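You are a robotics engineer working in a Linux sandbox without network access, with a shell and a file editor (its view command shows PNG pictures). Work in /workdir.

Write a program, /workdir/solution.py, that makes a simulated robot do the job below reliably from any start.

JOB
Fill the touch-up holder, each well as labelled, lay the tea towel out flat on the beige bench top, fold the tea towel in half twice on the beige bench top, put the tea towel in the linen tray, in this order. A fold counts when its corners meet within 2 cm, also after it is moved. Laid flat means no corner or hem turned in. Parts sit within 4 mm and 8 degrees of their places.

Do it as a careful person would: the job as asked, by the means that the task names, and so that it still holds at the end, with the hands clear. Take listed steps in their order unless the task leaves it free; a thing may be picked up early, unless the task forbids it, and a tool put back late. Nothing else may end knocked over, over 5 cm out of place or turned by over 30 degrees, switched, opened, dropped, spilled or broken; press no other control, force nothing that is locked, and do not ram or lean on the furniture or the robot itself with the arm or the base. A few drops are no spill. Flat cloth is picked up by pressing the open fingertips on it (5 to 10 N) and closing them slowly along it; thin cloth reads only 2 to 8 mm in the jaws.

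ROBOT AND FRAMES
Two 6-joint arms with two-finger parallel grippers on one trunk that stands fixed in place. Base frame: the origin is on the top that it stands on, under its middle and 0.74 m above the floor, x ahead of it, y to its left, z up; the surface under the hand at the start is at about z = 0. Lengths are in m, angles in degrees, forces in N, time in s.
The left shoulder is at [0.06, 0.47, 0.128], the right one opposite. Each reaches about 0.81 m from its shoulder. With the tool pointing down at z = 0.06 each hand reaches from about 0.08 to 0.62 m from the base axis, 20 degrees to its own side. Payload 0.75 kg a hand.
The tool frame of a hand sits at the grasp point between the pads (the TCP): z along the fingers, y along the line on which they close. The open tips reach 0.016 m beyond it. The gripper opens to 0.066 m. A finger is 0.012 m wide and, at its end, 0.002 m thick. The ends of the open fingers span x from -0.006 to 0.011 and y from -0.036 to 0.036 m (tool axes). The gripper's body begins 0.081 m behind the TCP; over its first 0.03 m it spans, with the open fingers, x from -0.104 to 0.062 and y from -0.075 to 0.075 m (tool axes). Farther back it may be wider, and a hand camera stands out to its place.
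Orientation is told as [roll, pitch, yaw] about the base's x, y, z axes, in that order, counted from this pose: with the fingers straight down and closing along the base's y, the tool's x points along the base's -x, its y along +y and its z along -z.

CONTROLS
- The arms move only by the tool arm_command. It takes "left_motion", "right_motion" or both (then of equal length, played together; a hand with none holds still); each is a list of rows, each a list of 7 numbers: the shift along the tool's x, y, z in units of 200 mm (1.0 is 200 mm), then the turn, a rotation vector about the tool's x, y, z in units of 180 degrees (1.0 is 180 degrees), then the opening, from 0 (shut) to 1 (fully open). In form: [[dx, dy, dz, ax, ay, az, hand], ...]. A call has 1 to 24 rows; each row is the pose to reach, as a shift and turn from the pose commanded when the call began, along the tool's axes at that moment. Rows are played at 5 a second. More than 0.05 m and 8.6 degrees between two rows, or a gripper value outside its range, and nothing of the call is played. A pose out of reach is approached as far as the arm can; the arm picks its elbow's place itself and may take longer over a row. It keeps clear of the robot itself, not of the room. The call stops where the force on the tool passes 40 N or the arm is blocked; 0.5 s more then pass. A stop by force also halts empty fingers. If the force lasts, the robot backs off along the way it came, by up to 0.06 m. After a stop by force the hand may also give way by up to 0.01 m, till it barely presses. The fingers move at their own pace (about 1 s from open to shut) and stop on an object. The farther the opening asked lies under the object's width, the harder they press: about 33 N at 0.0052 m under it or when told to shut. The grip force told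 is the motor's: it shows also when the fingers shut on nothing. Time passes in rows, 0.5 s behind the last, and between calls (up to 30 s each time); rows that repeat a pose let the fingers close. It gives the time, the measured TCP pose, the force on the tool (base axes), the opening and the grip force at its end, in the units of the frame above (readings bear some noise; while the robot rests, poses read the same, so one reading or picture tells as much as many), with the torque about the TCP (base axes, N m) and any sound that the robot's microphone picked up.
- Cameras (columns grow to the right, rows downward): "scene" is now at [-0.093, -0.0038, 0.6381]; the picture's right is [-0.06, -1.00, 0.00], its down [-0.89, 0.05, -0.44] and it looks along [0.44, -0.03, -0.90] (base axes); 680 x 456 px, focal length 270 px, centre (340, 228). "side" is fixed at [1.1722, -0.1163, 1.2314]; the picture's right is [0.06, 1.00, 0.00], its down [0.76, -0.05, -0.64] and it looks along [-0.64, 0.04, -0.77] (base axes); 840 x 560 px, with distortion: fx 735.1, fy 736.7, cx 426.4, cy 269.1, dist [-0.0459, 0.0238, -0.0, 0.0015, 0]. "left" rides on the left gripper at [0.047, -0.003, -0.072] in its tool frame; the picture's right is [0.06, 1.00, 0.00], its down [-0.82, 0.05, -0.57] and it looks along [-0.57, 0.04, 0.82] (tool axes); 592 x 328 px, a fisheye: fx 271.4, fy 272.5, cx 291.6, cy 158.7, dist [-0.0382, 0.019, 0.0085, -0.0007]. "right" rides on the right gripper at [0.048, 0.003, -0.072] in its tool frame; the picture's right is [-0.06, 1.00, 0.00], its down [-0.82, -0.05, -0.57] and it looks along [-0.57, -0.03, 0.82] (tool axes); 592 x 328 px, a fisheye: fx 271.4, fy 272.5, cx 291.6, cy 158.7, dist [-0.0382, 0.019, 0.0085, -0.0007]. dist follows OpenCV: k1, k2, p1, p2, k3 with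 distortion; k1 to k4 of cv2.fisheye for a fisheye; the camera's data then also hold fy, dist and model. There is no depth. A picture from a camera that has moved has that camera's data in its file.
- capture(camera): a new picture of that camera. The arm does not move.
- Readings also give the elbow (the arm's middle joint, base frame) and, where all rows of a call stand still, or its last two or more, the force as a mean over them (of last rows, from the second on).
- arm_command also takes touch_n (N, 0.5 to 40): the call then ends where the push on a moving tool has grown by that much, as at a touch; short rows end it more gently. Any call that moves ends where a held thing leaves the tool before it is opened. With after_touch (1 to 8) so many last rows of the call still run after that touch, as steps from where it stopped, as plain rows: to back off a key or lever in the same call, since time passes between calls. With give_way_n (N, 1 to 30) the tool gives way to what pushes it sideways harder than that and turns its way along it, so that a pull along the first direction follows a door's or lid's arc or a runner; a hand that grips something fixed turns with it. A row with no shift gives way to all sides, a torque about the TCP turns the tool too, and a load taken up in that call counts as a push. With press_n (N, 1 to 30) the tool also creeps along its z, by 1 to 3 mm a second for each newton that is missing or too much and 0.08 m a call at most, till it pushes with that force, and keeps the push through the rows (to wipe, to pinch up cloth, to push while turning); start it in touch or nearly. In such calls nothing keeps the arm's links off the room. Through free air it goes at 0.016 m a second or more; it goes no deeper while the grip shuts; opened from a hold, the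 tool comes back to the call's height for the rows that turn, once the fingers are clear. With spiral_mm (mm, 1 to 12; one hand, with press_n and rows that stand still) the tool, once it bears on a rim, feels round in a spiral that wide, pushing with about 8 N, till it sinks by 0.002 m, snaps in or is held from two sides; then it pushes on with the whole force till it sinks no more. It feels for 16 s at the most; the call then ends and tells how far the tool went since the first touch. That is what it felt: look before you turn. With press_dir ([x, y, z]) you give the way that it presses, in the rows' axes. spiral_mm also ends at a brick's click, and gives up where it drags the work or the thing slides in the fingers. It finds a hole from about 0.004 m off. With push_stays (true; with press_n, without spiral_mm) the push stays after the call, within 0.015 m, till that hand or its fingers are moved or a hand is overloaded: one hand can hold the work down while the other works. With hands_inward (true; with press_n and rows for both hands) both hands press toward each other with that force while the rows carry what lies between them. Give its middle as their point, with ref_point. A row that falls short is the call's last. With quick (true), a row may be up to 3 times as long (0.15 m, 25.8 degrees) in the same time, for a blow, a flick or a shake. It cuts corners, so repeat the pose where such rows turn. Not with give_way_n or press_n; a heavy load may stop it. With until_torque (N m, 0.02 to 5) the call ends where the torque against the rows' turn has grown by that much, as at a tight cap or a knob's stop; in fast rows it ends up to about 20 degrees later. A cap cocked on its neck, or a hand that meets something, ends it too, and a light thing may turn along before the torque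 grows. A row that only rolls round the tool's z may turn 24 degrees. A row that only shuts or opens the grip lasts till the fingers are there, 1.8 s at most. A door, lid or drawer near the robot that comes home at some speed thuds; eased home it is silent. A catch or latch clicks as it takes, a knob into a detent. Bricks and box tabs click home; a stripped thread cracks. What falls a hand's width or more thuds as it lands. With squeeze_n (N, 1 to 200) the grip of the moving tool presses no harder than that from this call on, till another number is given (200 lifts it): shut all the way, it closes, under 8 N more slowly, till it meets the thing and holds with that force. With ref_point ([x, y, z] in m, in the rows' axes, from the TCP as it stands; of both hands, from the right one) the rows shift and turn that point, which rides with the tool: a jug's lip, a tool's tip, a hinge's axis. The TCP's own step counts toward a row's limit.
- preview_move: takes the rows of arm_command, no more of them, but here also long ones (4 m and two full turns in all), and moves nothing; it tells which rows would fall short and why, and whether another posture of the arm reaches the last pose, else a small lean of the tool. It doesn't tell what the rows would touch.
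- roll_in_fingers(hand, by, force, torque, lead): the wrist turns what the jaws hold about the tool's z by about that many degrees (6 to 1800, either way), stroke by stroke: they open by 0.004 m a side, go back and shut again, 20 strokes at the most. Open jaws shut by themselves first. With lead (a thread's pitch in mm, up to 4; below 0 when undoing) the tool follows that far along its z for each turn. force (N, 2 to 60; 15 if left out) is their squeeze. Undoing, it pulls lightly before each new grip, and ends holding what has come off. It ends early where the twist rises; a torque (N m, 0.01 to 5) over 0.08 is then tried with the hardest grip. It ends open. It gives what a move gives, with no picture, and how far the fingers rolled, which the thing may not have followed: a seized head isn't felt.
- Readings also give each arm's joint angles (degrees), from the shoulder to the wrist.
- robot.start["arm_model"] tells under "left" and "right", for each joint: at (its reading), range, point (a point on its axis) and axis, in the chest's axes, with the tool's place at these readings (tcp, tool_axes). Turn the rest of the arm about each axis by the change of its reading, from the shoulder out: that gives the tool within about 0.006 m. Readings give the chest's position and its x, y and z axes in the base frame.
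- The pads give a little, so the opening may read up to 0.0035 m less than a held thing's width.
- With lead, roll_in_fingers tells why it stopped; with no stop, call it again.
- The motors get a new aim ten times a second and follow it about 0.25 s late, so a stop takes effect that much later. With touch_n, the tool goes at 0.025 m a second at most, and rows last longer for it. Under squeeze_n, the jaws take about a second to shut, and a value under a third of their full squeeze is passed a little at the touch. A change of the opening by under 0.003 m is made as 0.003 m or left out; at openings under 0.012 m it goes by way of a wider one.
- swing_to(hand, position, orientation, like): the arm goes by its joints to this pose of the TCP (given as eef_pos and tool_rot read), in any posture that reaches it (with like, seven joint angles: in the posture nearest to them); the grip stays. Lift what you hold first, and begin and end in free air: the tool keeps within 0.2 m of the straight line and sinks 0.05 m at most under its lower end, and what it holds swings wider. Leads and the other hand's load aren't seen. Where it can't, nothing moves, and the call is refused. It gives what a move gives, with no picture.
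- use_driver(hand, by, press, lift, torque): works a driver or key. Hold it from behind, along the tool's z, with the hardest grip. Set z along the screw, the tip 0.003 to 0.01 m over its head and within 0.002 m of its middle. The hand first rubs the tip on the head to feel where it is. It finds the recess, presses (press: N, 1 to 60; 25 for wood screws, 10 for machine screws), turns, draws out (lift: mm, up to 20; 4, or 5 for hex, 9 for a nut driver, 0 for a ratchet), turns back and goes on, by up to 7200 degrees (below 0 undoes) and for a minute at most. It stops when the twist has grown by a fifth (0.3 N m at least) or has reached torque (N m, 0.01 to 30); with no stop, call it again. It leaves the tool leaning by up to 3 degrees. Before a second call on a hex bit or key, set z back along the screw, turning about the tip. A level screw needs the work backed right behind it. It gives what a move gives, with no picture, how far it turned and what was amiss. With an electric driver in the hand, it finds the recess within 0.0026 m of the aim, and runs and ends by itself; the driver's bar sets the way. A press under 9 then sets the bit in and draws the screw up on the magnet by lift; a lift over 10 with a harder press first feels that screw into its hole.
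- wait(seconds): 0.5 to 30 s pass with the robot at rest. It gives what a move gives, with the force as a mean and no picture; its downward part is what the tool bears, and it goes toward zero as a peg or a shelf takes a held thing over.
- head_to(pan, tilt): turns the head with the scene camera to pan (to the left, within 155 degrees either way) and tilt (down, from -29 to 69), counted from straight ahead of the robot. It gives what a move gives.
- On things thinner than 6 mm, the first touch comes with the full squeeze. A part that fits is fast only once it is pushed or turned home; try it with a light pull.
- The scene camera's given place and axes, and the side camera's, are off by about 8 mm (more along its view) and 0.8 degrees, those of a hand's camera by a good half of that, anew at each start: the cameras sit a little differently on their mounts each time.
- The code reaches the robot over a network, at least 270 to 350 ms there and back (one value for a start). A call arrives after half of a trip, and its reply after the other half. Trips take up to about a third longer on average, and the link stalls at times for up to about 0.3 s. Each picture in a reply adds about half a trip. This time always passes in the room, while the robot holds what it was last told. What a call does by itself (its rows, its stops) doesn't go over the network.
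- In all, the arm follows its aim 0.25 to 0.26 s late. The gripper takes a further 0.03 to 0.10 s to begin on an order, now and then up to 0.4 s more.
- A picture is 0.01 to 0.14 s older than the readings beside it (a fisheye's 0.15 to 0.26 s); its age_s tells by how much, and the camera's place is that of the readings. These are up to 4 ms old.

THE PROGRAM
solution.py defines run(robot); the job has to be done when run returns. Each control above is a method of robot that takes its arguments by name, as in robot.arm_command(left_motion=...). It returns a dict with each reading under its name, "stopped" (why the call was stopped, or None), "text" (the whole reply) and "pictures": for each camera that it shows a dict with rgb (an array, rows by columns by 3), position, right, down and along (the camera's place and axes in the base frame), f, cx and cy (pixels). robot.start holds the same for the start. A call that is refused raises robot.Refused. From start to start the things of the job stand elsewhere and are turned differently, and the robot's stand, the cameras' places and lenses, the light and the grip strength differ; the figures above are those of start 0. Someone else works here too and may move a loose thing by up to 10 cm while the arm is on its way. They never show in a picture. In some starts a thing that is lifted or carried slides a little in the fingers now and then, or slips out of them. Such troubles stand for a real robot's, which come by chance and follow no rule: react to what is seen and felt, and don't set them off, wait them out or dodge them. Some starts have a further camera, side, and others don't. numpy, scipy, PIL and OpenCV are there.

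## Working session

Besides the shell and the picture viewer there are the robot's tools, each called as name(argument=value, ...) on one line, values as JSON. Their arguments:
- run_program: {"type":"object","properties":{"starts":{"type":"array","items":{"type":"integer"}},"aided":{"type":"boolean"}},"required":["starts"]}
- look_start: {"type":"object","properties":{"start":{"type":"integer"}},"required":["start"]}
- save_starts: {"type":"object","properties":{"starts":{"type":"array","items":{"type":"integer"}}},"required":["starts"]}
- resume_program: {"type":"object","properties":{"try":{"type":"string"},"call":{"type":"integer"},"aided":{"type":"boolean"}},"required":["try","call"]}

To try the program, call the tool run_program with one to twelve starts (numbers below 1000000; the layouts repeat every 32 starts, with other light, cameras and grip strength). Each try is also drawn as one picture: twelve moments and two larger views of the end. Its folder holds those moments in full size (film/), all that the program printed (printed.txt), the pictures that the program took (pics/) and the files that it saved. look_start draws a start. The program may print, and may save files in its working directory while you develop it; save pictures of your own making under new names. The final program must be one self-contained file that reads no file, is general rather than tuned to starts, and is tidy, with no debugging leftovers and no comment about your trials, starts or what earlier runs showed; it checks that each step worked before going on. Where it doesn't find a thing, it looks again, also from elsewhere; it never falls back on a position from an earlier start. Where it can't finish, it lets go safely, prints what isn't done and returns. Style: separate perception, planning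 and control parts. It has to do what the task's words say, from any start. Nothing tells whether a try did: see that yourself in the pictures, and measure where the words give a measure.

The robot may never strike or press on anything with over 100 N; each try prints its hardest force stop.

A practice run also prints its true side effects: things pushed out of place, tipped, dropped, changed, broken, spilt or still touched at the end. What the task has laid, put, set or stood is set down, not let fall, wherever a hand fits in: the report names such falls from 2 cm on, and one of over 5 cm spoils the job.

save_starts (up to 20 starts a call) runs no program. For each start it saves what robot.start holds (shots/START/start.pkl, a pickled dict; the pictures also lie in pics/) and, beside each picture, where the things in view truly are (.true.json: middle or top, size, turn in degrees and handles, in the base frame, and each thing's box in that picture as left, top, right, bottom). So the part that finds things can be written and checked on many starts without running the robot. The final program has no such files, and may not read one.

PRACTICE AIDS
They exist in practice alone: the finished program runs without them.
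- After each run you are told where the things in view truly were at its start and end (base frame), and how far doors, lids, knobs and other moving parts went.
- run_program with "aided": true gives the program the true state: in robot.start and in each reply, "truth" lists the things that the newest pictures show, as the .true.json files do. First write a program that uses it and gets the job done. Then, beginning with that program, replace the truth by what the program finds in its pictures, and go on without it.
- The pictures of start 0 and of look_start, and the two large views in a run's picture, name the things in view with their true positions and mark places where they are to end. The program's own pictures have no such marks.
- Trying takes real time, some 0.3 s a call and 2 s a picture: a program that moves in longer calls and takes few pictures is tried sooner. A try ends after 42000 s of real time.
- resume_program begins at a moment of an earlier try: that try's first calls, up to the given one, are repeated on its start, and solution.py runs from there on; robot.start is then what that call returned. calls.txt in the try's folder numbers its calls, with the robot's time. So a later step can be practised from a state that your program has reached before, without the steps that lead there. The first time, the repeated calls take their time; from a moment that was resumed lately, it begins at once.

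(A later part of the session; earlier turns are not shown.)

```bash
cd /workdir; cat exp/tw.py exp/tw3.py; sed -n 1,110p exp/tw2.py; cat dev/lg.sh dev/both.sh dev/sm.py
```

```text
exec(open('/workdir/exp/resume.py').read())
def begin(robot,cal):
    rig=Rig(robot); holder,bench=load_cal(rig,cal); save_cal(rig,holder,bench)
    for a in rig.arms: a.told_gap=FULL_GAP if a.gap>0.02 else 0.0
    rig.overview()
    return rig,holder,bench
def corners(): return np.array(DEV['truth']['tea towel']['own_corners'])
def snap(rig,name,cams=('side',)):
    ims=[]
    for c in cams:
        im=rig.capture(c).rgb
        ims.append(im[60:500,130:680] if c=='side' else im)
    H=max(i.shape[0] for i in ims)
    show(name, np.hstack([np.pad(i,((0,H-i.shape[0]),(0,0),(0,0))) for i in ims]))
    t=DEV['truth'].get('tea towel'); c=corners()
    log(name,t['own_corners'],'open',t['lies_open'],'top',t['top_z'],'sides',length(c-np.roll(c,-1,0)).round(3),'diag',length(c[:2]-c[2:]).round(3))
    return c
def state(*arms):
    for a in arms: log('   ',a.side,'pos',a.pose.p,'err',((a.read.p-a.command.p)*1000).round(),'F',a.force,'gap',a.gap)
def cloth_mask(view):
    blue,_=blue_tint(view.colour)
    core=(blue>0.04)&(view.blocked==0)
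    return core,blue>-0.075
def cloth_chart(view,centre,reach,cell=0.002,z=0.003):
    ch=Chart.around(centre,reach,cell); col,seen=ch.draw(view,view.colour,z)
    blue,_=blue_tint(col); core=(blue>0.04)&seen
    near=ndimage.distance_transform_edt(~core)*cell<0.008
    m=ndimage.binary_fill_holes(ndimage.binary_opening((blue>-0.075)&near&seen))
    return ch,col,m
def inward(view,c,z=0.003):
    ch,col,m=cloth_chart(view,c,0.05,z=z); P=ch.places[m&(length(ch.places-c[:2])<0.04)]
    return unit(P.mean(0)-c[:2])
def tip_pose(a,tip,closing=None,least=0,lean_to=None):
    """fingertips' middle at tip; closing = heading of the line on which the fingers close"""
    K=a.kinematics; az=K.azimuth(tip)
    best=None
    for lean in np.radians(np.arange(least,80,2.5)):
        for dy in np.radians([0,10,-10,20,-20,30,-30,45,-45,60,-60,90]):
            if dy and lean<np.radians(10)+abs(dy)/2: continue
            yaw=az if closing is None else az+wrap(closing-np.pi/2-az+dy,np.pi)
            R=pointing_down(yaw,lean); pose=Pose(np.array(tip)-R@FINGERTIP,R)
            if K.margin(pose)>0.06: return pose
    raise Trouble('out of reach %s'%tip)
def tip(a): return placed(a.pose,FINGERTIP)
def pinch(rig,goals,gap=0.035,press=6,rows=8):
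    """goals: arm -> pose with the tips at the bench"""
    rig.travel({a:[raised(a.aim,max(a.aim.p[2],0.17))]+arc(a.kinematics,raised(a.aim,max(a.aim.p[2],0.17)),raised(g,0.15)) for a,g in goals.items()},gap=gap)
    for a in goals: rig.regain_command(a)
    rig.travel({a:[raised(g,0.06)] for a,g in goals.items()},speed=0.12)
    for a,g in goals.items():
        rig.home_in(a,raised(g,g.p[2]-0.012),touch_n=4); state(a)
        rig.grip([a],0.0,rows=rows,press_n=press,press_dir=(-UP@a.command.R).tolist()); state(a)
def carry(rig,tips,speed=0.15,**kw):
    """tips: arm -> list of tip points; the hands keep their yaw and lean as needed"""
    routes={}
    for a,pts in tips.items():
        routes[a]=[]; closing=heading(a.aim.R[:,1])
        for p in pts: routes[a].append(air_pose(a,p,closing))
    return rig.travel(routes,speed=speed,**kw)
def air_pose(a,p,closing=None):
    K=a.kinematics; az=K.azimuth(p); yaw=heading(a.aim.R[:,1])-np.pi/2 if closing is None else closing-np.pi/2
    yaw=az+wrap(yaw-az)
    for lean in np.radians(np.arange(0,100,2.5)):
        R=pointing_down(yaw,lean,az); pose=Pose(np.array(p)-R@FINGERTIP,R)
        if K.margin(pose)>0.06: return pose
    raise Trouble('out of reach %s'%p)
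def corner_in(ch,m,near,outward,reach=0.08):
    P=ch.places[m]; P=P[length(P-near[:2])<reach]
    for _ in range(4):
        s=P@outward; t=P[s>s.max()-0.001].mean(0); Q=P[length(P-t)<0.035]; d=unit(Q.mean(0)-t); outward=-d
        P=P[length(P-t)<0.05]
    return t,d,np.degrees(len(Q)*ch.cell**2/(0.035**2/2))
def cross(rig,goals,z=0.17,**kw):
    def route(a,g):
        s=raised(a.aim,max(a.aim.p[2],z)); return [s]+arc(a.kinematics,s,raised(g,max(z,g.p[2])))+[g]
    rig.travel({a:route(a,g) for a,g in goals.items()},**kw)
    for a in goals: rig.regain_command(a)
def take_corner(rig,a,t,d,inset=0.022,closing=np.pi/2,gap=0.035,name='corner',side=0.0):
    g=tip_pose(a,at(t+inset*d,0.0),heading(d)+closing)
    cross(rig,{a:Pose(g.p-0.11*g.R[:,2]*0+0.11*UP,g.R)},gap=FULL_GAP,rest=1)
    v=rig.look(a); ch,col,m=cloth_chart(v,t,0.09,0.001); t2,d2,ang=corner_in(ch,m,t,-d,0.05)
    dump(name,view_state(v))
    im=np.clip(col,0,255).astype(np.uint8).copy(); im[m^ndimage.binary_erosion(m)]=(255,0,0)
    P=lambda p:tuple(int(x) for x in ((p-ch.low)/ch.cell)[::-1]); cv2.line(im,P(t2),P(t2+inset*d2),(0,255,0),1); show(name,cv2.resize(im[::-1,::-1],None,fx=2,fy=2))
    c=corners(); i=length(c[:,:2]-t2).argmin(); log('corner',t,'->',t2,'d',d2,'angle %.0f'%ang,'truth',i,((c[i]-at(t2,0))*1000).round())
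    for k in range(3):
        g=tip_pose(a,at(t2+(inset+0.01*k)*d2,0.0),heading(d2)+closing)
        if length(turn_between(g.R,a.aim.R))>1.2: cross(rig,{a:raised(g,0.12)})
        rig.move(a,raised(g,g.p[2]+0.07),raised(g,g.p[2]+0.03),speed=0.12,gap=gap)
        rig.home_in(a,raised(g,g.p[2]-0.012),touch_n=5)
        rig.grip([a],0.0,rows=8,press_n=6,press_dir=(-UP@a.command.R).tolist()); state(a)
        rig.shift(a,0.03*UP,speed=0.1)
        if a.gap>0.0008: break
    rig.regain_command(a)
    return a.pose.R.T@at(d2,0)
def shake(rig,arms,v,n=4,**kw):
    tr={a:[Pose(a.command.p+s*np.array(v),a.command.R) for s in [1,-1]*n+[0]] for a in arms}
    rig.play(tr,{a:[a.told_gap]*(2*n+1) for a in arms},**kw)
def fly(rig,a,*pts,speed=0.2,**kw):
    """to tip points with the fingers closing across the arm"""
    route=[]; last=a.aim
    for p in pts:
        route.append(air_pose(a,p,a.kinematics.azimuth(p)+np.pi/2))
    return rig.move(a,*(arc(a.kinematics,a.aim,route[0])+route[1:]),speed=speed,**kw)
def head_tip(rig,near,outward,name):
    v=rig.overview(); ch,col,m=cloth_chart(v,near,0.25); dump(name,view_state(v))
    m=largest_patch(m&(length(ch.places-near)<0.2)); return corner_in(ch,m,near,outward,0.2)[:2]
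exec(open('/workdir/exp/tw2.py').read())
def grab(rig,a,centre,u,gap,press=6,high=0.125,step=0.005,squeeze=None,lift=0.04,z=0.0,tries=3,deeper=None):
    """pinch with retries; returns where the tips were when shut"""
    for k in range(tries):
        ridge=heading(u)+np.pi/2; g=bench_pose(a,centre,ridge,z,slack=0); a.flip=0.0 if abs(wrap(yaw_of(g.R)-ridge))<np.pi/2 else np.pi
        s=raised(a.aim,max(a.aim.p[2],high))
        if k==0: rig.travel({a:[s]+arc(a.kinematics,s,raised(g,high))+[raised(g,g.p[2]+0.035)]},gap=gap)
        else: rig.move(a,raised(g,g.p[2]+0.035),gap=gap,rest=4)
        rig.regain_command(a)
        rig.home_in(a,raised(g,g.p[2]+0.014),speed=0.05)
        rig.home_in(a,raised(g,g.p[2]-0.012),touch_n=5); z0=tip(a)[2]
        for _ in range(5):
            n=max(1,int(a.gap/step)); kw={} if squeeze is None else dict(squeeze_n=squeeze)
            if not rig.grip([a],0.0,rows=n,press_n=press,press_dir=(-UP@a.command.R).tolist(),**kw): break
        p=tip(a); f=DEV['reply'][a.side+'_grip_force']; g1=a.gap
        rig.shift(a,lift*UP,speed=0.1,rest=2); rig.regain_command(a)
        log('   grab',a.side,'try',k,'gap',gap,'->',g1,a.gap,'force',f,DEV['reply'][a.side+'_grip_force'],'z0 %.1f'%(z0*1000),'at',((p-at(centre,0))*1000).round())
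        if a.gap>0.001: return p
        gap=min(FULL_GAP,gap+0.008); press+=1.5
        if deeper is not None: centre=centre+deeper
    snap(rig,'missed'); raise Trouble('missed')
def let_go(rig,arms,gap=0.05,up=0.08):
    rig.grip(arms,gap,rows=4); rig.travel({a:[raised(a.aim,a.aim.p[2]+up)] for a in arms},speed=0.12)
def flat_error():
    return length(corners()-at(rect(),0)).max()
def cycle(rig,pair,y=-0.02,gap=0.05,out=0.010,drop=0.03,squeeze=None):
    L,R=rig.arms; rig.capture('side'); far=corners()[pair[0],0]>0.3; P={}; D={}
    for a,i in zip(rig.arms,pair):
        rig.capture('side'); c=rect(); t=corners()[i,:2]; v=rig.overview(); d=inward(v,corners()[i]) if flat_error()>0.04 else bis(c,i)
        D[a]=d; P[a]=grab(rig,a,t+(out+gap/2)*d,d,gap,deeper=0.004*d,squeeze=squeeze,lift=0.03)
        if a is L and far: rig.move(L,*keep(L,[tip(L)+[0.0,0.02,0.0]]),speed=0.08)
    x0,s=(0.135,1) if far else (0.435,-1); both=((L,1),(R,-1)); inset=(out+gap)*0.707; hang=0.295-inset; half=0.2175-inset-0.005
    Q=lambda q,xz:[[x0+s*x,y+q*half,z] for x,z in xz]
    rig.travel({a:keep(a,Q(q,[(0.21,0.08),(0.15,0.17),(0.06,0.28),(0,0.33)])) for a,q in both},speed=0.15,rest=2)
    half=pull_taut(rig)-0.003; snap(rig,'hang')
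    rig.travel({a:keep(a,Q(q,[(0,hang+0.02),(0.09,hang-0.06),(0.19,hang-0.16),(hang-0.01,0.045),(hang+0.015,drop+0.005)])) for a,q in both},speed=0.1,rest=1)
    settle(rig,{a:at(tip(a),drop) for a in rig.arms}); snap(rig,'down')
    let_go(rig,[L,R],up=0.12); report(rig,'LAID'); snap(rig,'laid')
def pairs(name):
    c=corners(); log(name,'pairs',[(i,j,(c[i]-c[j]).round(3).tolist(),round(float(length(c[i]-c[j])),3)) for i,j in ((0,1),(3,2),(0,3),(1,2))])
def mfold1(rig,s=-1,squeeze=None,gap=0.06):
    L,R=rig.arms; rig.capture('side'); c=rect()
    spots={a:((c[i]+c[j])/2+0.025*unit(c[k]-c[i]),unit(c[j]-c[i])) for a,i,j,k in ((L,3,2,0),(R,0,1,3))}
    P={a:grab(rig,a,*spots[a],gap,squeeze=squeeze,lift=0.025) for a in rig.arms}
    rig.travel({a:keep(a,[P[a]+0.09*UP,P[a]+0.17*UP]) for a in P},speed=0.1,rest=4); snap(rig,'hang1'); pairs('hang1')
    rig.travel({a:keep(a,[P[a]+[s*x,0,z] for x,z in ((-0.06,0.15),(-0.04,0.115),(0.02,0.065),(0.06,0.025),(0.075,0.015))]) for a in P},speed=0.08,rest=1); snap(rig,'down1')
    let_go(rig,[L,R],0.035,0.14); park(rig,L,R); snap(rig,'fold1'); pairs('fold1')
def mfold2(rig,a,side,s=-1,squeeze=None):
    c=corners()[:,:2]; along=unit(c[3]+c[2]-c[0]-c[1]); centre=c.mean(0)+side*0.070*left_of(along)
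    p=grab(rig,a,centre,along,FULL_GAP,press=8,squeeze=squeeze); u=s*at(along,0)
    rig.move(a,*keep(a,[p+0.1*UP,p+0.24*UP]),speed=0.1,rest=4); snap(rig,'hang2'); pairs('hang2')
    rig.move(a,*keep(a,[p+x*u+z*UP for x,z in ((-0.10,0.22),(-0.08,0.18),(0.01,0.10),(0.09,0.03),(0.11,0.018))]),speed=0.08,rest=1); snap(rig,'down2')
    let_go(rig,[a],0.035,0.14); park(rig,a); snap(rig,'fold2'); pairs('fold2')
def hover(rig,a,centre,u,gap,high=0.125,z=0.0,above=0.03):
    g=bench_pose(a,centre,heading(u)+np.pi/2,z,slack=0); s=raised(a.aim,max(a.aim.p[2],high))
    if length(a.aim.p[:2]-g.p[:2])>0.08 or length(turn_between(a.aim.R,g.R))>0.5:
        rig.travel({a:[s]+arc(a.kinematics,s,raised(g,high))+[raised(g,g.p[2]+above)]},gap=gap)
    else: rig.move(a,raised(a.aim,max(a.aim.p[2],g.p[2]+above)),raised(g,g.p[2]+above),gap=gap,rest=4)
    rig.regain_command(a); return g
def down(a): return (-UP@a.command.R).tolist()
def touch(rig,a,g):
    rig.home_in(a,raised(g,g.p[2]+0.018),speed=0.05)
    rig.home_in(a,raised(g,g.p[2]-0.012),touch_n=5)
def rise(rig,a,dz=0.04,**kw): rig.shift(a,dz*UP,speed=0.1,**kw); rig.regain_command(a)
def near_look(rig,a,p,name,yaw=None,lean=0.0,dist=0.13):
    az=a.kinematics.azimuth(p)
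    for l in np.radians(np.arange(np.degrees(lean),70,5)):
        g=looking_at(at(p,0),pointing_down(az if yaw is None else yaw,l),dist)
        while g.p[2]<0.055: g=Pose(g.p-0.005*g.R[:,2],g.R)
        if a.kinematics.margin(g)>0.05: break
    s=raised(a.aim,max(a.aim.p[2],0.06)); rig.move(a,s,*arc(a.kinematics,s,g),gap=FULL_GAP,rest=2)
    v=rig.look(a); show(name,v.rgb[0:250,130:460]); dump(name,view_state(v)); return v
def tell(rig,name,ref=None):
    rig.capture('side'); t=DEV['truth']['tea towel']; c=corners()
    log(name,'corners',(c*1000).round().astype(int).tolist() if ref is None else ((c-ref)*1000).round().astype(int).tolist(),'sides',(length(c-np.roll(c,-1,0))*1000).round(),'open',t['lies_open'],'top',t['top_z']); return c
exec(open('/workdir/exp/tw.py').read())
def tool_at(tip,R): return Pose(np.asarray(tip,float)-R@FINGERTIP,R)
def bench_pose(a,spot,ridge,z=0.0,prefer=0.0,slack=60):
    """both tips on the bench, the ridge between them along this heading"""
    K=a.kinematics; best=None
    for dev in np.radians(np.arange(-slack,slack+1,10)):
        for flip in (0,np.pi):
            for lean in np.radians(np.arange(-45,46,5)):
                yaw=ridge+dev+flip; R=pointing_down(yaw,lean); g=tool_at(at(spot,z),R)
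                cost=2*abs(dev)+abs(lean*(1 if flip==0 else -1)-prefer)+0.1*abs(wrap(yaw-K.azimuth(spot)))
                if best and cost>=best[0]: continue
                if abs(wrap(yaw-K.azimuth(spot)))<2.6 and min(K.margin(g),K.margin(raised(g,g.p[2]+0.10)))>0.10: best=(cost,g,dev,lean,flip)
    if best is None: raise Trouble('no pinch at %s'%spot)
    log('   pinch plan',a.side,spot,'dev/lean/flip',np.degrees(best[2:]).round()); return best[1]
def air(a,p,yaw,least=0.0,toward=None):
    K=a.kinematics; az=K.azimuth(p) if toward is None else toward
    for lean in np.arange(least,1.9,0.02):
        g=tool_at(p,pointing_down(yaw,lean,az))
        if K.margin(g)>0.13: return g
    raise Trouble('out of reach %s'%p)
def yaw_of(R):
    z=R[:,2]; ax=np.cross(z,-UP); n=length(ax)
    Q=turn(ax/max(n,1e-9)*np.arctan2(n,-z[2]))@R
    return heading(-Q[:,0])
def path(a,pts,yaws=None,n=4,**kw):
    """poses along tip points; yaw relative to the arm's azimuth never passes the roll limit"""
    K=a.kinematics; p0=placed(a.aim,FINGERTIP); y0=yaw_of(a.aim.R); out=[]
    r0=wrap(y0-K.azimuth(p0))
    for i,p in enumerate(pts):
        p=np.array(p,float); y1=y0 if yaws is None or yaws[i] is None else yaws[i]
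        r1=np.clip(wrap(y1-K.azimuth(p)),-2.7,2.7)
        for t in np.linspace(0,1,n+1)[1:]:
            q=p0+t*(p-p0); out.append(air(a,q,K.azimuth(q)+r0+t*(r1-r0),**kw))
        p0,y0,r0=p,y1,r1
    return out
def go(rig,moves,speed=0.18,**kw):
    """moves: arm -> (points, ridge headings or None)"""
    routes={}
    for a,(pts,ridges) in moves.items():
        if ridges is not None and np.ndim(ridges)==0: ridges=[ridges]*len(pts)
        routes[a]=path(a,pts,None if ridges is None else [None if r is None else r+a.flip for r in ridges])
    return rig.travel(routes,speed=speed,**kw)
def pinch2(rig,a,spot,ridge,gap=FULL_GAP,press=7,rows=12,z=0.0,lift=0.03,**kw):
    g=bench_pose(a,spot,ridge,z,**kw); a.flip=0.0 if abs(wrap(yaw_of(g.R)-ridge))<np.pi/2 else np.pi
    s=raised(a.aim,max(a.aim.p[2],0.12))
    rig.travel({a:[s]+arc(a.kinematics,s,raised(g,0.115))+[raised(g,0.05)]},gap=gap); rig.regain_command(a)
    rig.home_in(a,raised(g,g.p[2]-0.012),touch_n=5); z0=a.pose.p[2]
    rig.grip([a],gap,rows=3,press_n=press,press_dir=(-UP@a.command.R).tolist()); z1=a.pose.p[2]
    rig.grip([a],0.0,rows=rows,press_n=press,press_dir=(-UP@a.command.R).tolist()); z2=a.pose.p[2]; g2=a.gap
    if lift: rig.shift(a,lift*UP,speed=0.1,rest=2); rig.regain_command(a)
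    c=corners(); i=length(c-tip(a)).argmin()
    log('   pinched',a.side,'tipz',(np.array([z0,z1,z2])-g.p[2]+z)*1000,'gap',g2,a.gap,'off',((tip(a)[:2]-spot[:2])*1000).round(),'corner',i,'in hand',((c[i]-tip(a))@a.pose.R*1000).round())
    return a.gap>0.0008
def stretch(rig,x,y,z,halves,ridges,limit=14,cams=None):
    L,R=rig.arms; F0=None
    for half in halves:
        go(rig,{L:([[x,y+half,z]],ridges[0]),R:([[x,y-half,z]],ridges[1])},speed=0.2 if F0 is None else 0.05,rest=2)
        F=R.force[1]-L.force[1]
        if F0 is None: F0=F
        log('   half %.3f dist %.3f'%(half,length(tip(L)-tip(R))),'F',L.force,R.force,'err',((L.read.p-L.command.p)*1000).round(),((R.read.p-R.command.p)*1000).round(),L.gap,R.gap)
        if cams: snap(rig,'half%.0f'%(half*1000),cams)
        if F-F0>limit: break
    return half
def close_on(rig,a,press,rows):
    while True:
        left=max(1,int(np.ceil(rows*a.gap/FULL_GAP)))
        if not rig.grip([a],0.0,rows=left,press_n=press,press_dir=(-UP@a.command.R).tolist()): return
def pinch2(rig,a,spot,ridge,gap=FULL_GAP,press=7,rows=12,z=0.0,lift=0.03,high=0.115,**kw):
    g=bench_pose(a,spot,ridge,z,**kw); a.flip=0.0 if abs(wrap(yaw_of(g.R)-ridge))<np.pi/2 else np.pi
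    s=raised(a.aim,max(a.aim.p[2],high))
    rig.travel({a:[s]+arc(a.kinematics,s,raised(g,high))+[raised(g,g.p[2]+0.03)]},gap=gap); rig.regain_command(a)
    rig.home_in(a,raised(g,g.p[2]-0.012),touch_n=5); z0=a.pose.p[2]
    close_on(rig,a,press,rows); z2=a.pose.p[2]; g2=a.gap
    if lift: rig.shift(a,lift*UP,speed=0.1,rest=2); rig.regain_command(a)
    c=corners(); i=length(c-tip(a)).argmin()
    log('   pinched',a.side,'tipz',((np.array([z0,z2])-g.p[2]+z)*1000).round(1),'gap',g2,a.gap,'off',((tip(a)[:2]-spot[:2])*1000).round(),'corner',i,'in hand',((c[i]-tip(a))@a.pose.R*1000).round())
    return a.gap>0.0008
def pull_taut(rig,force=4):
    L,R=rig.arms
    for k in range(6):
        a=rig.arms[k%2]; b=rig.other(a); u=unit((tip(a)-tip(b))*[1,1,0]); p=tip(a); t=DEV['t']
        rig.grip([a],0.0,rows=10,press_n=force,press_dir=(u@a.command.R).tolist())
        moved=(tip(a)-p)@u
        log('   pull',a.side,'moved %.3f dist %.3f dt %.1f'%(moved,length(tip(L)-tip(R)),DEV['t']-t),'F',L.force,R.force,'z',tip(L)[2].round(3),tip(R)[2].round(3),L.gap,R.gap,[(k,v) for k,v in DEV['reply'].items() if 'press' in k or 'went' in k])
        if moved<0.012: break
    for a in rig.arms: rig.regain_command(a)
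    return length(tip(L)-tip(R))/2
def release(rig,arms,gap=0.04,up=0.08):
    rig.grip(arms,gap,rows=4)
    rig.travel({a:[raised(a.aim,a.aim.p[2]+up)] for a in arms},speed=0.12)
def truth_corner(rig,i):
    c=corners()[i]; v=rig.overview(); return c[:2],inward(v,c)
def lay(rig,y,half,ridges,x0=0.44,x1=0.16,z0=0.31,z1=0.02,speed=0.12):
    L,R=rig.arms
    return go(rig,{a:([[x0,y+s*half,z0],[x0-0.3*(x0-x1),y+s*half,z0-0.33*(z0-z1)],[x1,y+s*half,z1]],r) for a,s,r in ((L,1,ridges[0]),(R,-1,ridges[1]))},speed=speed)
def truth_corner(rig,i):
    v=rig.overview(); c=corners()[i]; ch,col,m=cloth_chart(v,c,0.09)
    P=ch.places[m&(length(ch.places-c[:2])<0.06)]; d=unit(P.mean(0)-c[:2])
    return c[:2],corner_in(ch,m,c,-d,0.05)[1]
def take(rig,a,i,tries=((0.03,0.045),(0.04,0.06),(0.05,0.066))):
    t,d=truth_corner(rig,i)
    for inset,gap in tries:
        if pinch2(rig,a,t+inset*d,heading(d),gap=gap,high=0.10): return True
        rig.capture('side'); t=corners()[i,:2]
    snap(rig,'missed'); raise Trouble('missed')
def pull_taut(rig,step=0.005,most=0.56,extra=3,verbose=True):
    L,R=rig.arms; last=length(tip(L)-tip(R)); slow=0; k=0
    while last<most:
        u=unit((tip(L)-tip(R))*[1,1,0])
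        rig.travel({a:[Pose(a.aim.p+s*step*u,a.aim.R)] for a,s in ((L,1),(R,-1))},speed=0.03,rest=1)
#!/bin/bash
cd /workdir; d=$(ls -d runs/* | tail -1); echo $d; grep -v "stopped in row\|pinch plan" $d/log.txt | cut -c1-${1:-250}; tail -5 $d/printed.txt | cut -c1-300
#!/bin/bash
cd /workdir; python3 dev/sm.py last ${1:-4} ${2:-1.15} side; cp tmp/a.png tmp/b.png; python3 dev/sm.py last 2 0.9 hand; python3 -c "
import cv2,numpy as np
a=cv2.imread('tmp/a.png'); b=cv2.imread('tmp/b.png'); W=max(a.shape[1],b.shape[1])
cv2.imwrite('tmp/a.png',np.vstack([np.pad(i,((0,0),(0,W-i.shape[1]),(0,0))) for i in (b,a)]))"
import sys,glob,cv2,numpy as np
sys.path.insert(0,'/workdir/dev')
from util import montage
# usage: sm.py run cols scale side|hand [filters]
ims=[]; run=sys.argv[1] if sys.argv[1]!='last' else sorted(glob.glob('/workdir/runs/*'))[-1].split('/')[-1]
for f in sorted(glob.glob(f'/workdir/runs/{run}/v*.jpg')):
    if len(sys.argv)>5 and not any(k in f.split('/')[-1] for k in sys.argv[5:]): continue
    im=cv2.imread(f); side=im.shape[:2]==(440,550)
    if side!=(sys.argv[4]!='hand'): continue
    if side: im=im[110:380,130:440] if sys.argv[4]=='side' else im[40:420,20:440]
    im=np.clip(im*1.3,0,255).astype(np.uint8); cv2.putText(im,f.split('/')[-1][:-4],(3,16),0,0.5,(0,255,255),1); ims.append(im)
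montage(ims,int(sys.argv[2]),bgr=True,scale=float(sys.argv[3]))
```

```bash
cd /workdir; cat runs/043_start0/log.txt | cut -c1-260; tail -5 runs/043_start0/calls.txt; head -3 runs/043_start0/calls.txt; ls runs/043_start0
```

```text
[3 0]    options left [0.3065 0.1823] 7
[3 0]    options right [ 0.3075 -0.2207] 7
[3 0]    options left [ 0.3075 -0.2207] 0
[3 0]    options right [0.3065 0.1823] 0
[3 0]    plan cost 0.07 apart 0.248 [0.604 0.055 0.021] [0.532 0.053 0.021] [array([  0., -90.]), array([ 0., 90.])]
[3 0]    route room 0.045 apart 0.211
[5 694]    route room 0.068 apart 0.230
[9 701]    stopped: stopped in row 1 (left hand): the force on the tool changed by as much as was asked; the commanded pose now lies on the row's line, as far along as the tool got
[13 707]    level left 0.75/1.30/11 -0.24/-2.11/4 0.12/0.68/9 0.12/-0.24/8 at [0.3084 0.1793 0.0001]
[15 711]    stopped: stopped in row 1 (right hand): the force on the tool changed by as much as was asked; the commanded pose now lies on the row's line, as far along as the tool got
[17 714]    level right -0.08/-0.89/8 -0.27/-0.22/9 at [ 0.3084 -0.2198  0.0027]
[20 720]    closed [(0.0024, array([ 2.1, -3.5,  0.1])), (0.0019, array([1.1, 1.1, 2.7]))]
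[21 720]   after pinch corners [[23, -7, 0], [-14, -5, 0], [-15, 1, 0], [20, -1, 0]] sides [247. 427. 253. 437.] open 0.9 top 0.02
[24 724]    gaps 0.0024 0.0019
[27 724]   raised corners [[25, -5, 0], [-16, -3, 0], [-19, 1, 0], [18, 0, 0]] sides [243. 425. 251. 436.] open 0.88 top 0.032
[29 730]   lifted corners [[435, -253, 29], [440, -243, 29], [456, 181, 30], [425, 179, 24]] sides [ 11. 424.  32. 432.] open 0.16 top 0.17
[32 734]    pull [0.401 0.406 0.408] [3.8 5.  8.4]
[33 734] f1hang [[0.441, -0.251, 0.024], [0.445, -0.241, 0.027], [0.456, 0.181, 0.025], [0.433, 0.183, 0.017]] open 0.09 top 0.164 sides [0.011 0.422 0.024 0.434] diag [0.432 0.424]
[33 734] f1hang pairs [(0, 1, [-0.004, -0.01, -0.003], 0.011), (3, 2, [-0.023, 0.002, -0.008], 0.024), (0, 3, [0.008, -0.434, 0.007], 0.434), (1, 2, [-0.011, -0.422, 0.002], 0.422)]
[34 740]    tips [0.2102 0.174  0.0111] [ 0.208  -0.2365  0.0111]
[35 740] f1down [[0.337, -0.246, 0.006], [0.334, -0.241, 0.008], [0.337, 0.183, 0.003], [0.339, 0.185, 0.001]] open 0.51 top 0.026 sides [0.006 0.424 0.003 0.431] diag [0.429 0.426]
[35 740] f1down pairs [(0, 1, [0.003, -0.005, -0.002], 0.006), (3, 2, [0.002, 0.002, -0.002], 0.003), (0, 3, [-0.002, -0.431, 0.005], 0.431), (1, 2, [-0.003, -0.424, 0.005], 0.424)]
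[42 745] f1free [[0.339, -0.249, 0.006], [0.335, -0.244, 0.007], [0.335, 0.177, 0.003], [0.337, 0.18, 0.001]] open 0.51 top 0.011 sides [0.006 0.421 0.004 0.429] diag [0.426 0.424]
[42 745] f1free pairs [(0, 1, [0.004, -0.005, -0.001], 0.006), (3, 2, [0.002, 0.003, -0.002], 0.004), (0, 3, [0.002, -0.429, 0.005], 0.429), (1, 2, [0.0, -0.421, 0.004], 0.421)]
[46 756] f1 [[0.339, -0.249, 0.006], [0.335, -0.244, 0.007], [0.335, 0.177, 0.003], [0.337, 0.18, 0.001]] open 0.51 top 0.011 sides [0.006 0.421 0.004 0.429] diag [0.426 0.424]
[46 756] f1 pairs [(0, 1, [0.004, -0.005, -0.001], 0.006), (3, 2, [0.002, 0.003, -0.002], 0.004), (0, 3, [0.002, -0.429, 0.005], 0.429), (1, 2, [0.0, -0.421, 0.004], 0.421)]
[46 756]    route room 0.089 apart 0.450
[47 761]    route room 0.088 apart 0.177
[50 768]    stopped: stopped in row 1 (left hand): the force on the tool changed by as much as was asked; the commanded pose now lies on the row's line, as far along as the tool got
[52 771]    stopped: stopped in row 1 (right hand): the force on the tool changed by as much as was asked; the commanded pose now lies on the row's line, as far along as the tool got
[52 771]    slide 1 [array([236., 113.,  -0.]), array([ 299., -191.,    3.])] dist 0.3112 apart 0.175 room [np.float64(0.102), np.float64(0.077)] [np.float64(1.2), np.float64(3.2)]
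[53 773]    slide 2 [array([208., 101.,  -0.]), array([ 344., -178.,    4.])] dist 0.3109 apart 0.176 room [np.float64(0.068), np.float64(0.09)] [np.float64(1.2), np.float64(4.7)]
[54 775]    slide 3 [array([182.,  78.,  -1.]), array([ 389., -156.,    4.])] dist 0.3120 apart 0.170 room [np.float64(0.047), np.float64(0.117)] [np.float64(4.6), np.float64(3.7)]
[55 777]    slide 4 [array([162.,  48.,  -2.]), array([ 425., -126.,    4.])] dist 0.3151 apart 0.147 room [np.float64(0.026), np.float64(0.147)] [np.float64(3.3), np.float64(3.6)]
[56 779]    slide 5 [array([151.,  12.,  -2.]), array([452., -91.,   4.])] dist 0.3177 apart 0.108 room [np.float64(0.043), np.float64(0.183)] [np.float64(3.1), np.float64(2.7)]
[57 780]    slide 6 [array([150., -29.,  -3.]), array([467., -48.,   4.])] dist 0.3181 apart 0.066 room [np.float64(0.059), np.float64(0.159)] [np.float64(3.4), np.float64(2.7)]
[64 794] turned [[0.535, 0.014, 0.005], [0.53, 0.01, 0.007], [0.105, 0.031, 0.003], [0.102, 0.034, 0.001]] open 0.51 top 0.012 sides [0.007 0.426 0.005 0.433] diag [0.43  0.429]
[64 794] turned pairs [(0, 1, [0.005, 0.004, -0.002], 0.007), (3, 2, [-0.003, 0.003, -0.002], 0.005), (0, 3, [0.433, -0.02, 0.004], 0.433), (1, 2, [0.425, -0.021, 0.004], 0.426)]
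[65 794]    options left [0.3168 0.0065] 3
[65 794]    options right [ 0.3119 -0.1056] 10
[65 794]    options left [ 0.3119 -0.1056] 0
[65 794]    options right [0.3168 0.0065] 0
[65 794]    plan cost 0.77 apart 0.021 [0.184 0.022 0.01 ] [0.114 0.05  0.029] [array([ 30., -93.]), array([  5., -93.])]
[65 794]    route room 0.072 apart 0.428
[66 800]    route room 0.118 apart 0.021
[69 808]    stopped: stopped in row 1 (left hand): the force on the tool changed by as much as was asked; the commanded pose now lies on the row's line, as far along as the tool got
[75 817]    level left 0.58/0.97/3 0.18/-0.73/9 0.17/-0.83/8 0.57/0.81/9 0.32/-0.80/7 0.32/-0.38/8 at [0.3194 0.0001 0.0022]
[77 820]    stopped: stopped in row 1 (right hand): the force on the tool changed by as much as was asked; the commanded pose now lies on the row's line, as far along as the tool got
[80 825]    level right 0.46/1.28/4 -0.16/-1.65/6 -0.16/-0.32/10 at [ 0.3131 -0.1032  0.0035]
[83 831]    closed [(0.0033, array([ 3.1, -7. ,  0.1])), (0.0027, array([2.2, 3.9, 1.5]))]
[84 831]   after pinch corners [[-14, -9, 0], [-14, -9, 0], [23, -6, 0], [23, -6, 0]] sides [  7. 389.   5. 397.] open 0.46 top 0.025
[87 836]    gaps 0.0033 0.0025
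[90 836]   raised corners [[-21, -6, 0], [-21, -6, 0], [20, -7, 0], [20, -7, 0]] sides [  7. 385.   5. 392.] open 0.46 top 0.031
[92 842]   lifted corners [[131, 22, 10], [143, 21, 29], [117, 19, 28], [120, 35, 26]] sides [22. 26. 16. 23.] open 0.09 top 0.234
[95 846]    pull [0.1   0.104 0.106] [ 8.9 10.2 14.2]
[96 846] f2hang [[0.145, 0.024, 0.013], [0.143, 0.029, 0.035], [0.122, 0.008, 0.032], [0.137, 0.019, 0.022]] open 0.1 top 0.232 sides [0.023 0.03  0.021 0.013] diag [0.034 0.017]
[96 846] f2hang pairs [(0, 1, [0.002, -0.005, -0.022], 0.023), (3, 2, [0.015, 0.011, -0.01], 0.021), (0, 3, [0.008, 0.005, -0.009], 0.013), (1, 2, [0.021, 0.021, 0.003], 0.03)]
[98 848]      tip s,z -258.0 210.0 corners behind [-10.  -8.  17.   3.] z [10. 31. 30. 20.]
[100 850]      tip s,z -251.0 204.0 corners behind [-8. -7. 17.  2.] z [ 5. 26. 25. 14.]
[102 852]      tip s,z -237.0 201.0 corners behind [-10.  -7.  21.   3.] z [ 4. 25. 23. 11.]
[104 853]      tip s,z -222.0 192.0 corners behind [-9. -8. 18.  2.] z [ 1. 15. 14.  2.]
[106 855]      tip s,z -207.0 183.0 corners behind [ 5. -9. 32. 16.] z [1. 4. 6. 1.]
[108 857]      tip s,z -190.0 175.0 corners behind [22.  8. 47. 34.] z [1. 1. 1. 1.]
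[110 859]      tip s,z -174.0 167.0 corners behind [39. 21. 63. 50.] z [1. 1. 1. 1.]
[112 861]      tip s,z -158.0 152.0 corners behind [56. 25. 78. 72.] z [2. 1. 1. 1.]
[114 862]      tip s,z -143.0 137.0 corners behind [73. 40. 92. 86.] z [1. 1. 2. 1.]
[116 864]      tip s,z -127.0 122.0 corners behind [ 92.  56. 110. 105.] z [1. 1. 2. 1.]
[118 866]      tip s,z -112.0 106.0 corners behind [111.  71. 128. 123.] z [1. 1. 3. 1.]
[120 868]      tip s,z -97.0 92.0 corners behind [127.  86. 144. 140.] z [1. 1. 3. 1.]
[122 870]      tip s,z -81.0 75.0 corners behind [144. 102. 160. 156.] z [1. 1. 3. 1.]
[124 871]      tip s,z -66.0 60.0 corners behind [159. 117. 174. 170.] z [1. 1. 3. 1.]
[126 873]      tip s,z -50.0 45.0 corners behind [168. 130. 182. 178.] z [1. 1. 3. 1.]
[128 875]      tip s,z -35.0 29.0 corners behind [175. 142. 190. 185.] z [1. 1. 3. 1.]
[130 877]      tip s,z -22.0 19.0 corners behind [182. 150. 196. 192.] z [1. 1. 3. 1.]
[132 879]      tip s,z -10.0 10.0 corners behind [182. 151. 195. 191.] z [1. 1. 3. 1.]
[134 881]      tip s,z -5.0 7.0 corners behind [183. 151. 193. 190.] z [1. 1. 4. 1.]
[134 881]    tips [0.395  0.0108 0.0069] [ 0.3957 -0.0943  0.0068]
[135 881] f2down [[0.213, 0.031, 0.001], [0.244, 0.004, 0.001], [0.202, 0.014, 0.004], [0.206, 0.028, 0.001]] open 0.25 top 0.028 sides [0.041 0.043 0.015 0.008] diag [0.02  0.045]
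[135 881] f2down pairs [(0, 1, [-0.031, 0.027, 0.0], 0.041), (3, 2, [0.004, 0.014, -0.003], 0.015), (0, 3, [0.007, 0.003, 0.0], 0.008), (1, 2, [0.042, -0.01, -0.003], 0.043)]
[139 886]    SHORT right hand out of reach, approached as far as the arm can row 2 (row 2: joint 2 at its end (1 is at the shoulder); short by 0.004 m and 0.0 degrees)
[142 886] f2free [[0.224, 0.041, 0.001], [0.256, 0.015, 0.001], [0.213, 0.025, 0.004], [0.217, 0.039, 0.001]] open 0.26 top 0.03 sides [0.041 0.044 0.015 0.007] diag [0.02  0.046]
[142 886] f2free pairs [(0, 1, [-0.032, 0.026, 0.0], 0.041), (3, 2, [0.004, 0.014, -0.003], 0.015), (0, 3, [0.007, 0.002, 0.0], 0.007), (1, 2, [0.043, -0.01, -0.003], 0.044)]
[148 899] f2 [[0.223, 0.04, 0.001], [0.256, 0.015, 0.001], [0.212, 0.023, 0.004], [0.215, 0.037, 0.001]] open 0.25 top 0.031 sides [0.041 0.045 0.015 0.009] diag [0.02  0.047]
[148 899] f2 pairs [(0, 1, [-0.033, 0.025, 0.0], 0.041), (3, 2, [0.003, 0.014, -0.003], 0.015), (0, 3, [0.008, 0.003, 0.0], 0.009), (1, 2, [0.044, -0.008, -0.003], 0.045)]
515 893.0 s arm_command
516 894.1 s swing_to
517 897.6 s arm_command
518 898.7 s swing_to
519 899.1 s capture
1 0.9 s swing_to
2 2.0 s swing_to
3 5.1 s arm_command
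cal.pkl
calls.txt
d0019_f1touch.pkl
d0026_f1pinched.pkl
d0037_f1down.pkl
d0041_f1free.pkl
d0082_f2touch.pkl
d0089_f2pinched.pkl
d0137_f2down.pkl
d0141_f2free.pkl
film
film.png
log.txt
pics
printed.txt
solution.py
v0019_f1touch.jpg
v0026_f1pinched.jpg
v0033_f1hang.jpg
v0035_f1down.jpg
v0037_f1down.jpg
v0041_f1free.jpg
v0042_f1free.jpg
v0046_f1.jpg
v0064_turned.jpg
v0082_f2touch.jpg
v0089_f2pinched.jpg
v0096_f2hang.jpg
v0135_f2down.jpg
v0137_f2down.jpg
v0141_f2free.jpg
v0142_f2free.jpg
v0148_f2.jpg
```

```bash
cd /workdir; cat exp/e19.py; cat exp/e11.py; cat exp/e18.py; cat exp/resume.py; sed -n 110,252p exp/tw2.py | grep -n "^def "
```

```text
exec(open('/workdir/exp/tw3.py').read())
def run(robot):
    rig,holder,bench=begin(robot,'/workdir/runs/016_start0/cal.pkl'); L,R=rig.arms
    c=tell(rig,'start'); rig.call('wait',seconds=30); tell(rig,'waited',c)
    d=bis(c,1); t=c[1,:2]
    near_look(rig,R,t+0.03*d,'r0')
    g=hover(rig,R,t+0.028*d,d,0.0,high=0.06); touch(rig,R,g); rig.grip([R],0.0,rows=5,press_n=7,press_dir=down(R)); tell(rig,'pressing',c); log(tip(R)); rise(rig,R); tell(rig,'pressed',c)
    near_look(rig,R,t+0.03*d,'r1')
    g=hover(rig,R,t+0.028*d,d,0.035,high=0.06); touch(rig,R,g); rig.grip([R],0.066,rows=8,press_n=5,press_dir=down(R)); tell(rig,'spreading',c); rise(rig,R); tell(rig,'spread',c)
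    near_look(rig,R,t+0.03*d,'r2')
    c=corners(); d=bis(c,2); t=c[2,:2]; rig.move(R,raised(R.aim,0.16))
    g=hover(rig,L,t+0.045*d,d,0.0,high=0.13); touch(rig,L,g)
    rig.play({L:[Pose(L.command.p-at(d,0)*s,L.command.R) for s in np.linspace(0.005,0.04,8)]},{L:[0.0]*8},press_n=2,press_dir=down(L)); tell(rig,'wiping',c); rise(rig,L); tell(rig,'wiped',c)
    rig.move(L,raised(L.aim,0.14)); park(rig,L,R); snap(rig,'end')
exec(open('/workdir/exp/tw2.py').read())
def run(robot):
    rig,holder,bench=begin(robot,'/workdir/runs/016_start0/cal.pkl'); L,R=rig.arms
    y=-0.05; H=np.pi/2
    t,d=head_tip(rig,np.array([0.43,-0.06]),unit([-1,-0.3]),'h0')
    pinch2(rig,R,t+0.022*d,heading(d),gap=0.035)
    go(rig,{R:([[0.30,y-0.05,0.3],[0.30,y-0.03,0.57]],[None,H])}); snap(rig,'hang')
    shake(rig,[R],[0.0,0.0,-0.024],n=3); rig.call('wait',seconds=1); snap(rig,'shaken')
    low=corners()[:,2].min(); z=0.57-low
    go(rig,{R:([[0.30,y+0.12,z+0.02],[0.30,y+0.0,z-0.08],[0.30,y-0.2,z-0.27]],H)},speed=0.12); snap(rig,'dragged')
    take(rig,L,3)
    go(rig,{L:([[0.32,y+0.15,0.15]],None)})
    go(rig,{L:([[0.36,y+0.18,0.34]],-H),R:([[0.36,y-0.18,0.34]],H)},rest=2)
    half=pull_taut(rig); snap(rig,'taut')
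    shake(rig,[L,R],[0.0,0,0.02],n=3); rig.call('wait',seconds=1); snap(rig,'shaken')
    lay(rig,y,half-0.01,(-H,H),x0=0.46,x1=0.2,z0=0.27,z1=0.04); snap(rig,'laid')
    c=corners(); i=c[:,0].argmax(); a=L if c[i,1]>y else R; b=rig.other(a)
    release(rig,[a]); take(rig,a,i)
    snap(rig,'third')
    go(rig,{a:([tip(a)+0.15*UP],None),b:([tip(b)+0.15*UP],None)})
    go(rig,{L:([[0.36,y+0.12,0.36]],-H/2),R:([[0.36,y-0.12,0.36]],H/2)},rest=2); snap(rig,'pair')
    half=pull_taut(rig); snap(rig,'taut')
    shake(rig,[L,R],[0.0,0,0.02],n=3); rig.call('wait',seconds=1); snap(rig,'shaken')
    lay(rig,y,half-0.005,(-H/2,H/2),x0=0.46,x1=0.16,z0=0.31,z1=0.015); snap(rig,'laid')
    release(rig,[L,R]); park(rig,L,R); snap(rig,'end')
exec(open('/workdir/exp/tw3.py').read())
def run(robot):
    rig,holder,bench=begin(robot,'/workdir/runs/016_start0/cal.pkl'); L,R=rig.arms
    for k in range(3):
        cycle(rig,(2,1) if k%2==0 else (3,0),y=-0.025,squeeze=12)
        if flat_error()<0.012: break
    mfold1(rig,squeeze=12); mfold2(rig,R,1,squeeze=20)
def save_cal(rig,holder,bench):
    key=tuple(np.round(DEV['truth']['cleaner bottle']['centre'][:2],2)) if 'truth' in DEV else None
    pickle.dump(dict(arms=[(a.kinematics.joint_errors,tuple(a.mount)) for a in rig.arms],head=tuple(rig.head_camera),holder=tuple(holder),bench=bench),open('cal.pkl','wb'))
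def load_cal(rig,path):
    d=pickle.load(open(path,'rb'))
    for a,(j,m) in zip(rig.arms,d['arms']): a.kinematics.joint_errors=j; a.mount=Pose(*m)
    rig.head_camera=Pose(*d['head']); return Pose(*d['holder']),d['bench']
9:def pull_taut(rig,step=0.005,most=0.56,extra=0.004,verbose=False):
19:def pinch3(rig,a,centre,u,gap,anchor=0.0,press=6,speed=0.025,high=0.10,z=0.0,hop=False,**kw):
35:def crop(rig,name,p,r=45):
38:def pinchB(rig,a,i,s=0.04,out=0.004,lift=True,**kw):
45:def keep(a,pts,yaws=None,tilts=None):
57:def settle(rig,goals):
60:def set_down(rig,a,p,d,gap=0.055,slide=0.02,press=4,inward=0.0):
69:def rect():
78:def pinchT(rig,a,t,d,s=0.04,out=0.004,**kw):
83:def bis(c,i): return unit(unit(c[(i+1)%4]-c[i])+unit(c[i-1]-c[i]))[:2]
84:def report(rig,name):
86:def take_kind(rig,a,i,kind):
95:def lay_cycle(rig,pair,kind,y=-0.02,inward=0.0):
104:def middle_fold(rig,x1):
111:def middle_fold2(rig,a,s):
117:def hshow(rig,a,name):
120:def slow_pinch(rig,a,centre,u,gap,name,steps=4,press=6):
128:def slow_release(rig,a,p,z,name):
132:def soft_pinch(rig,a,centre,u,gap,shut,press=6,high=0.125,step=0.005):
```

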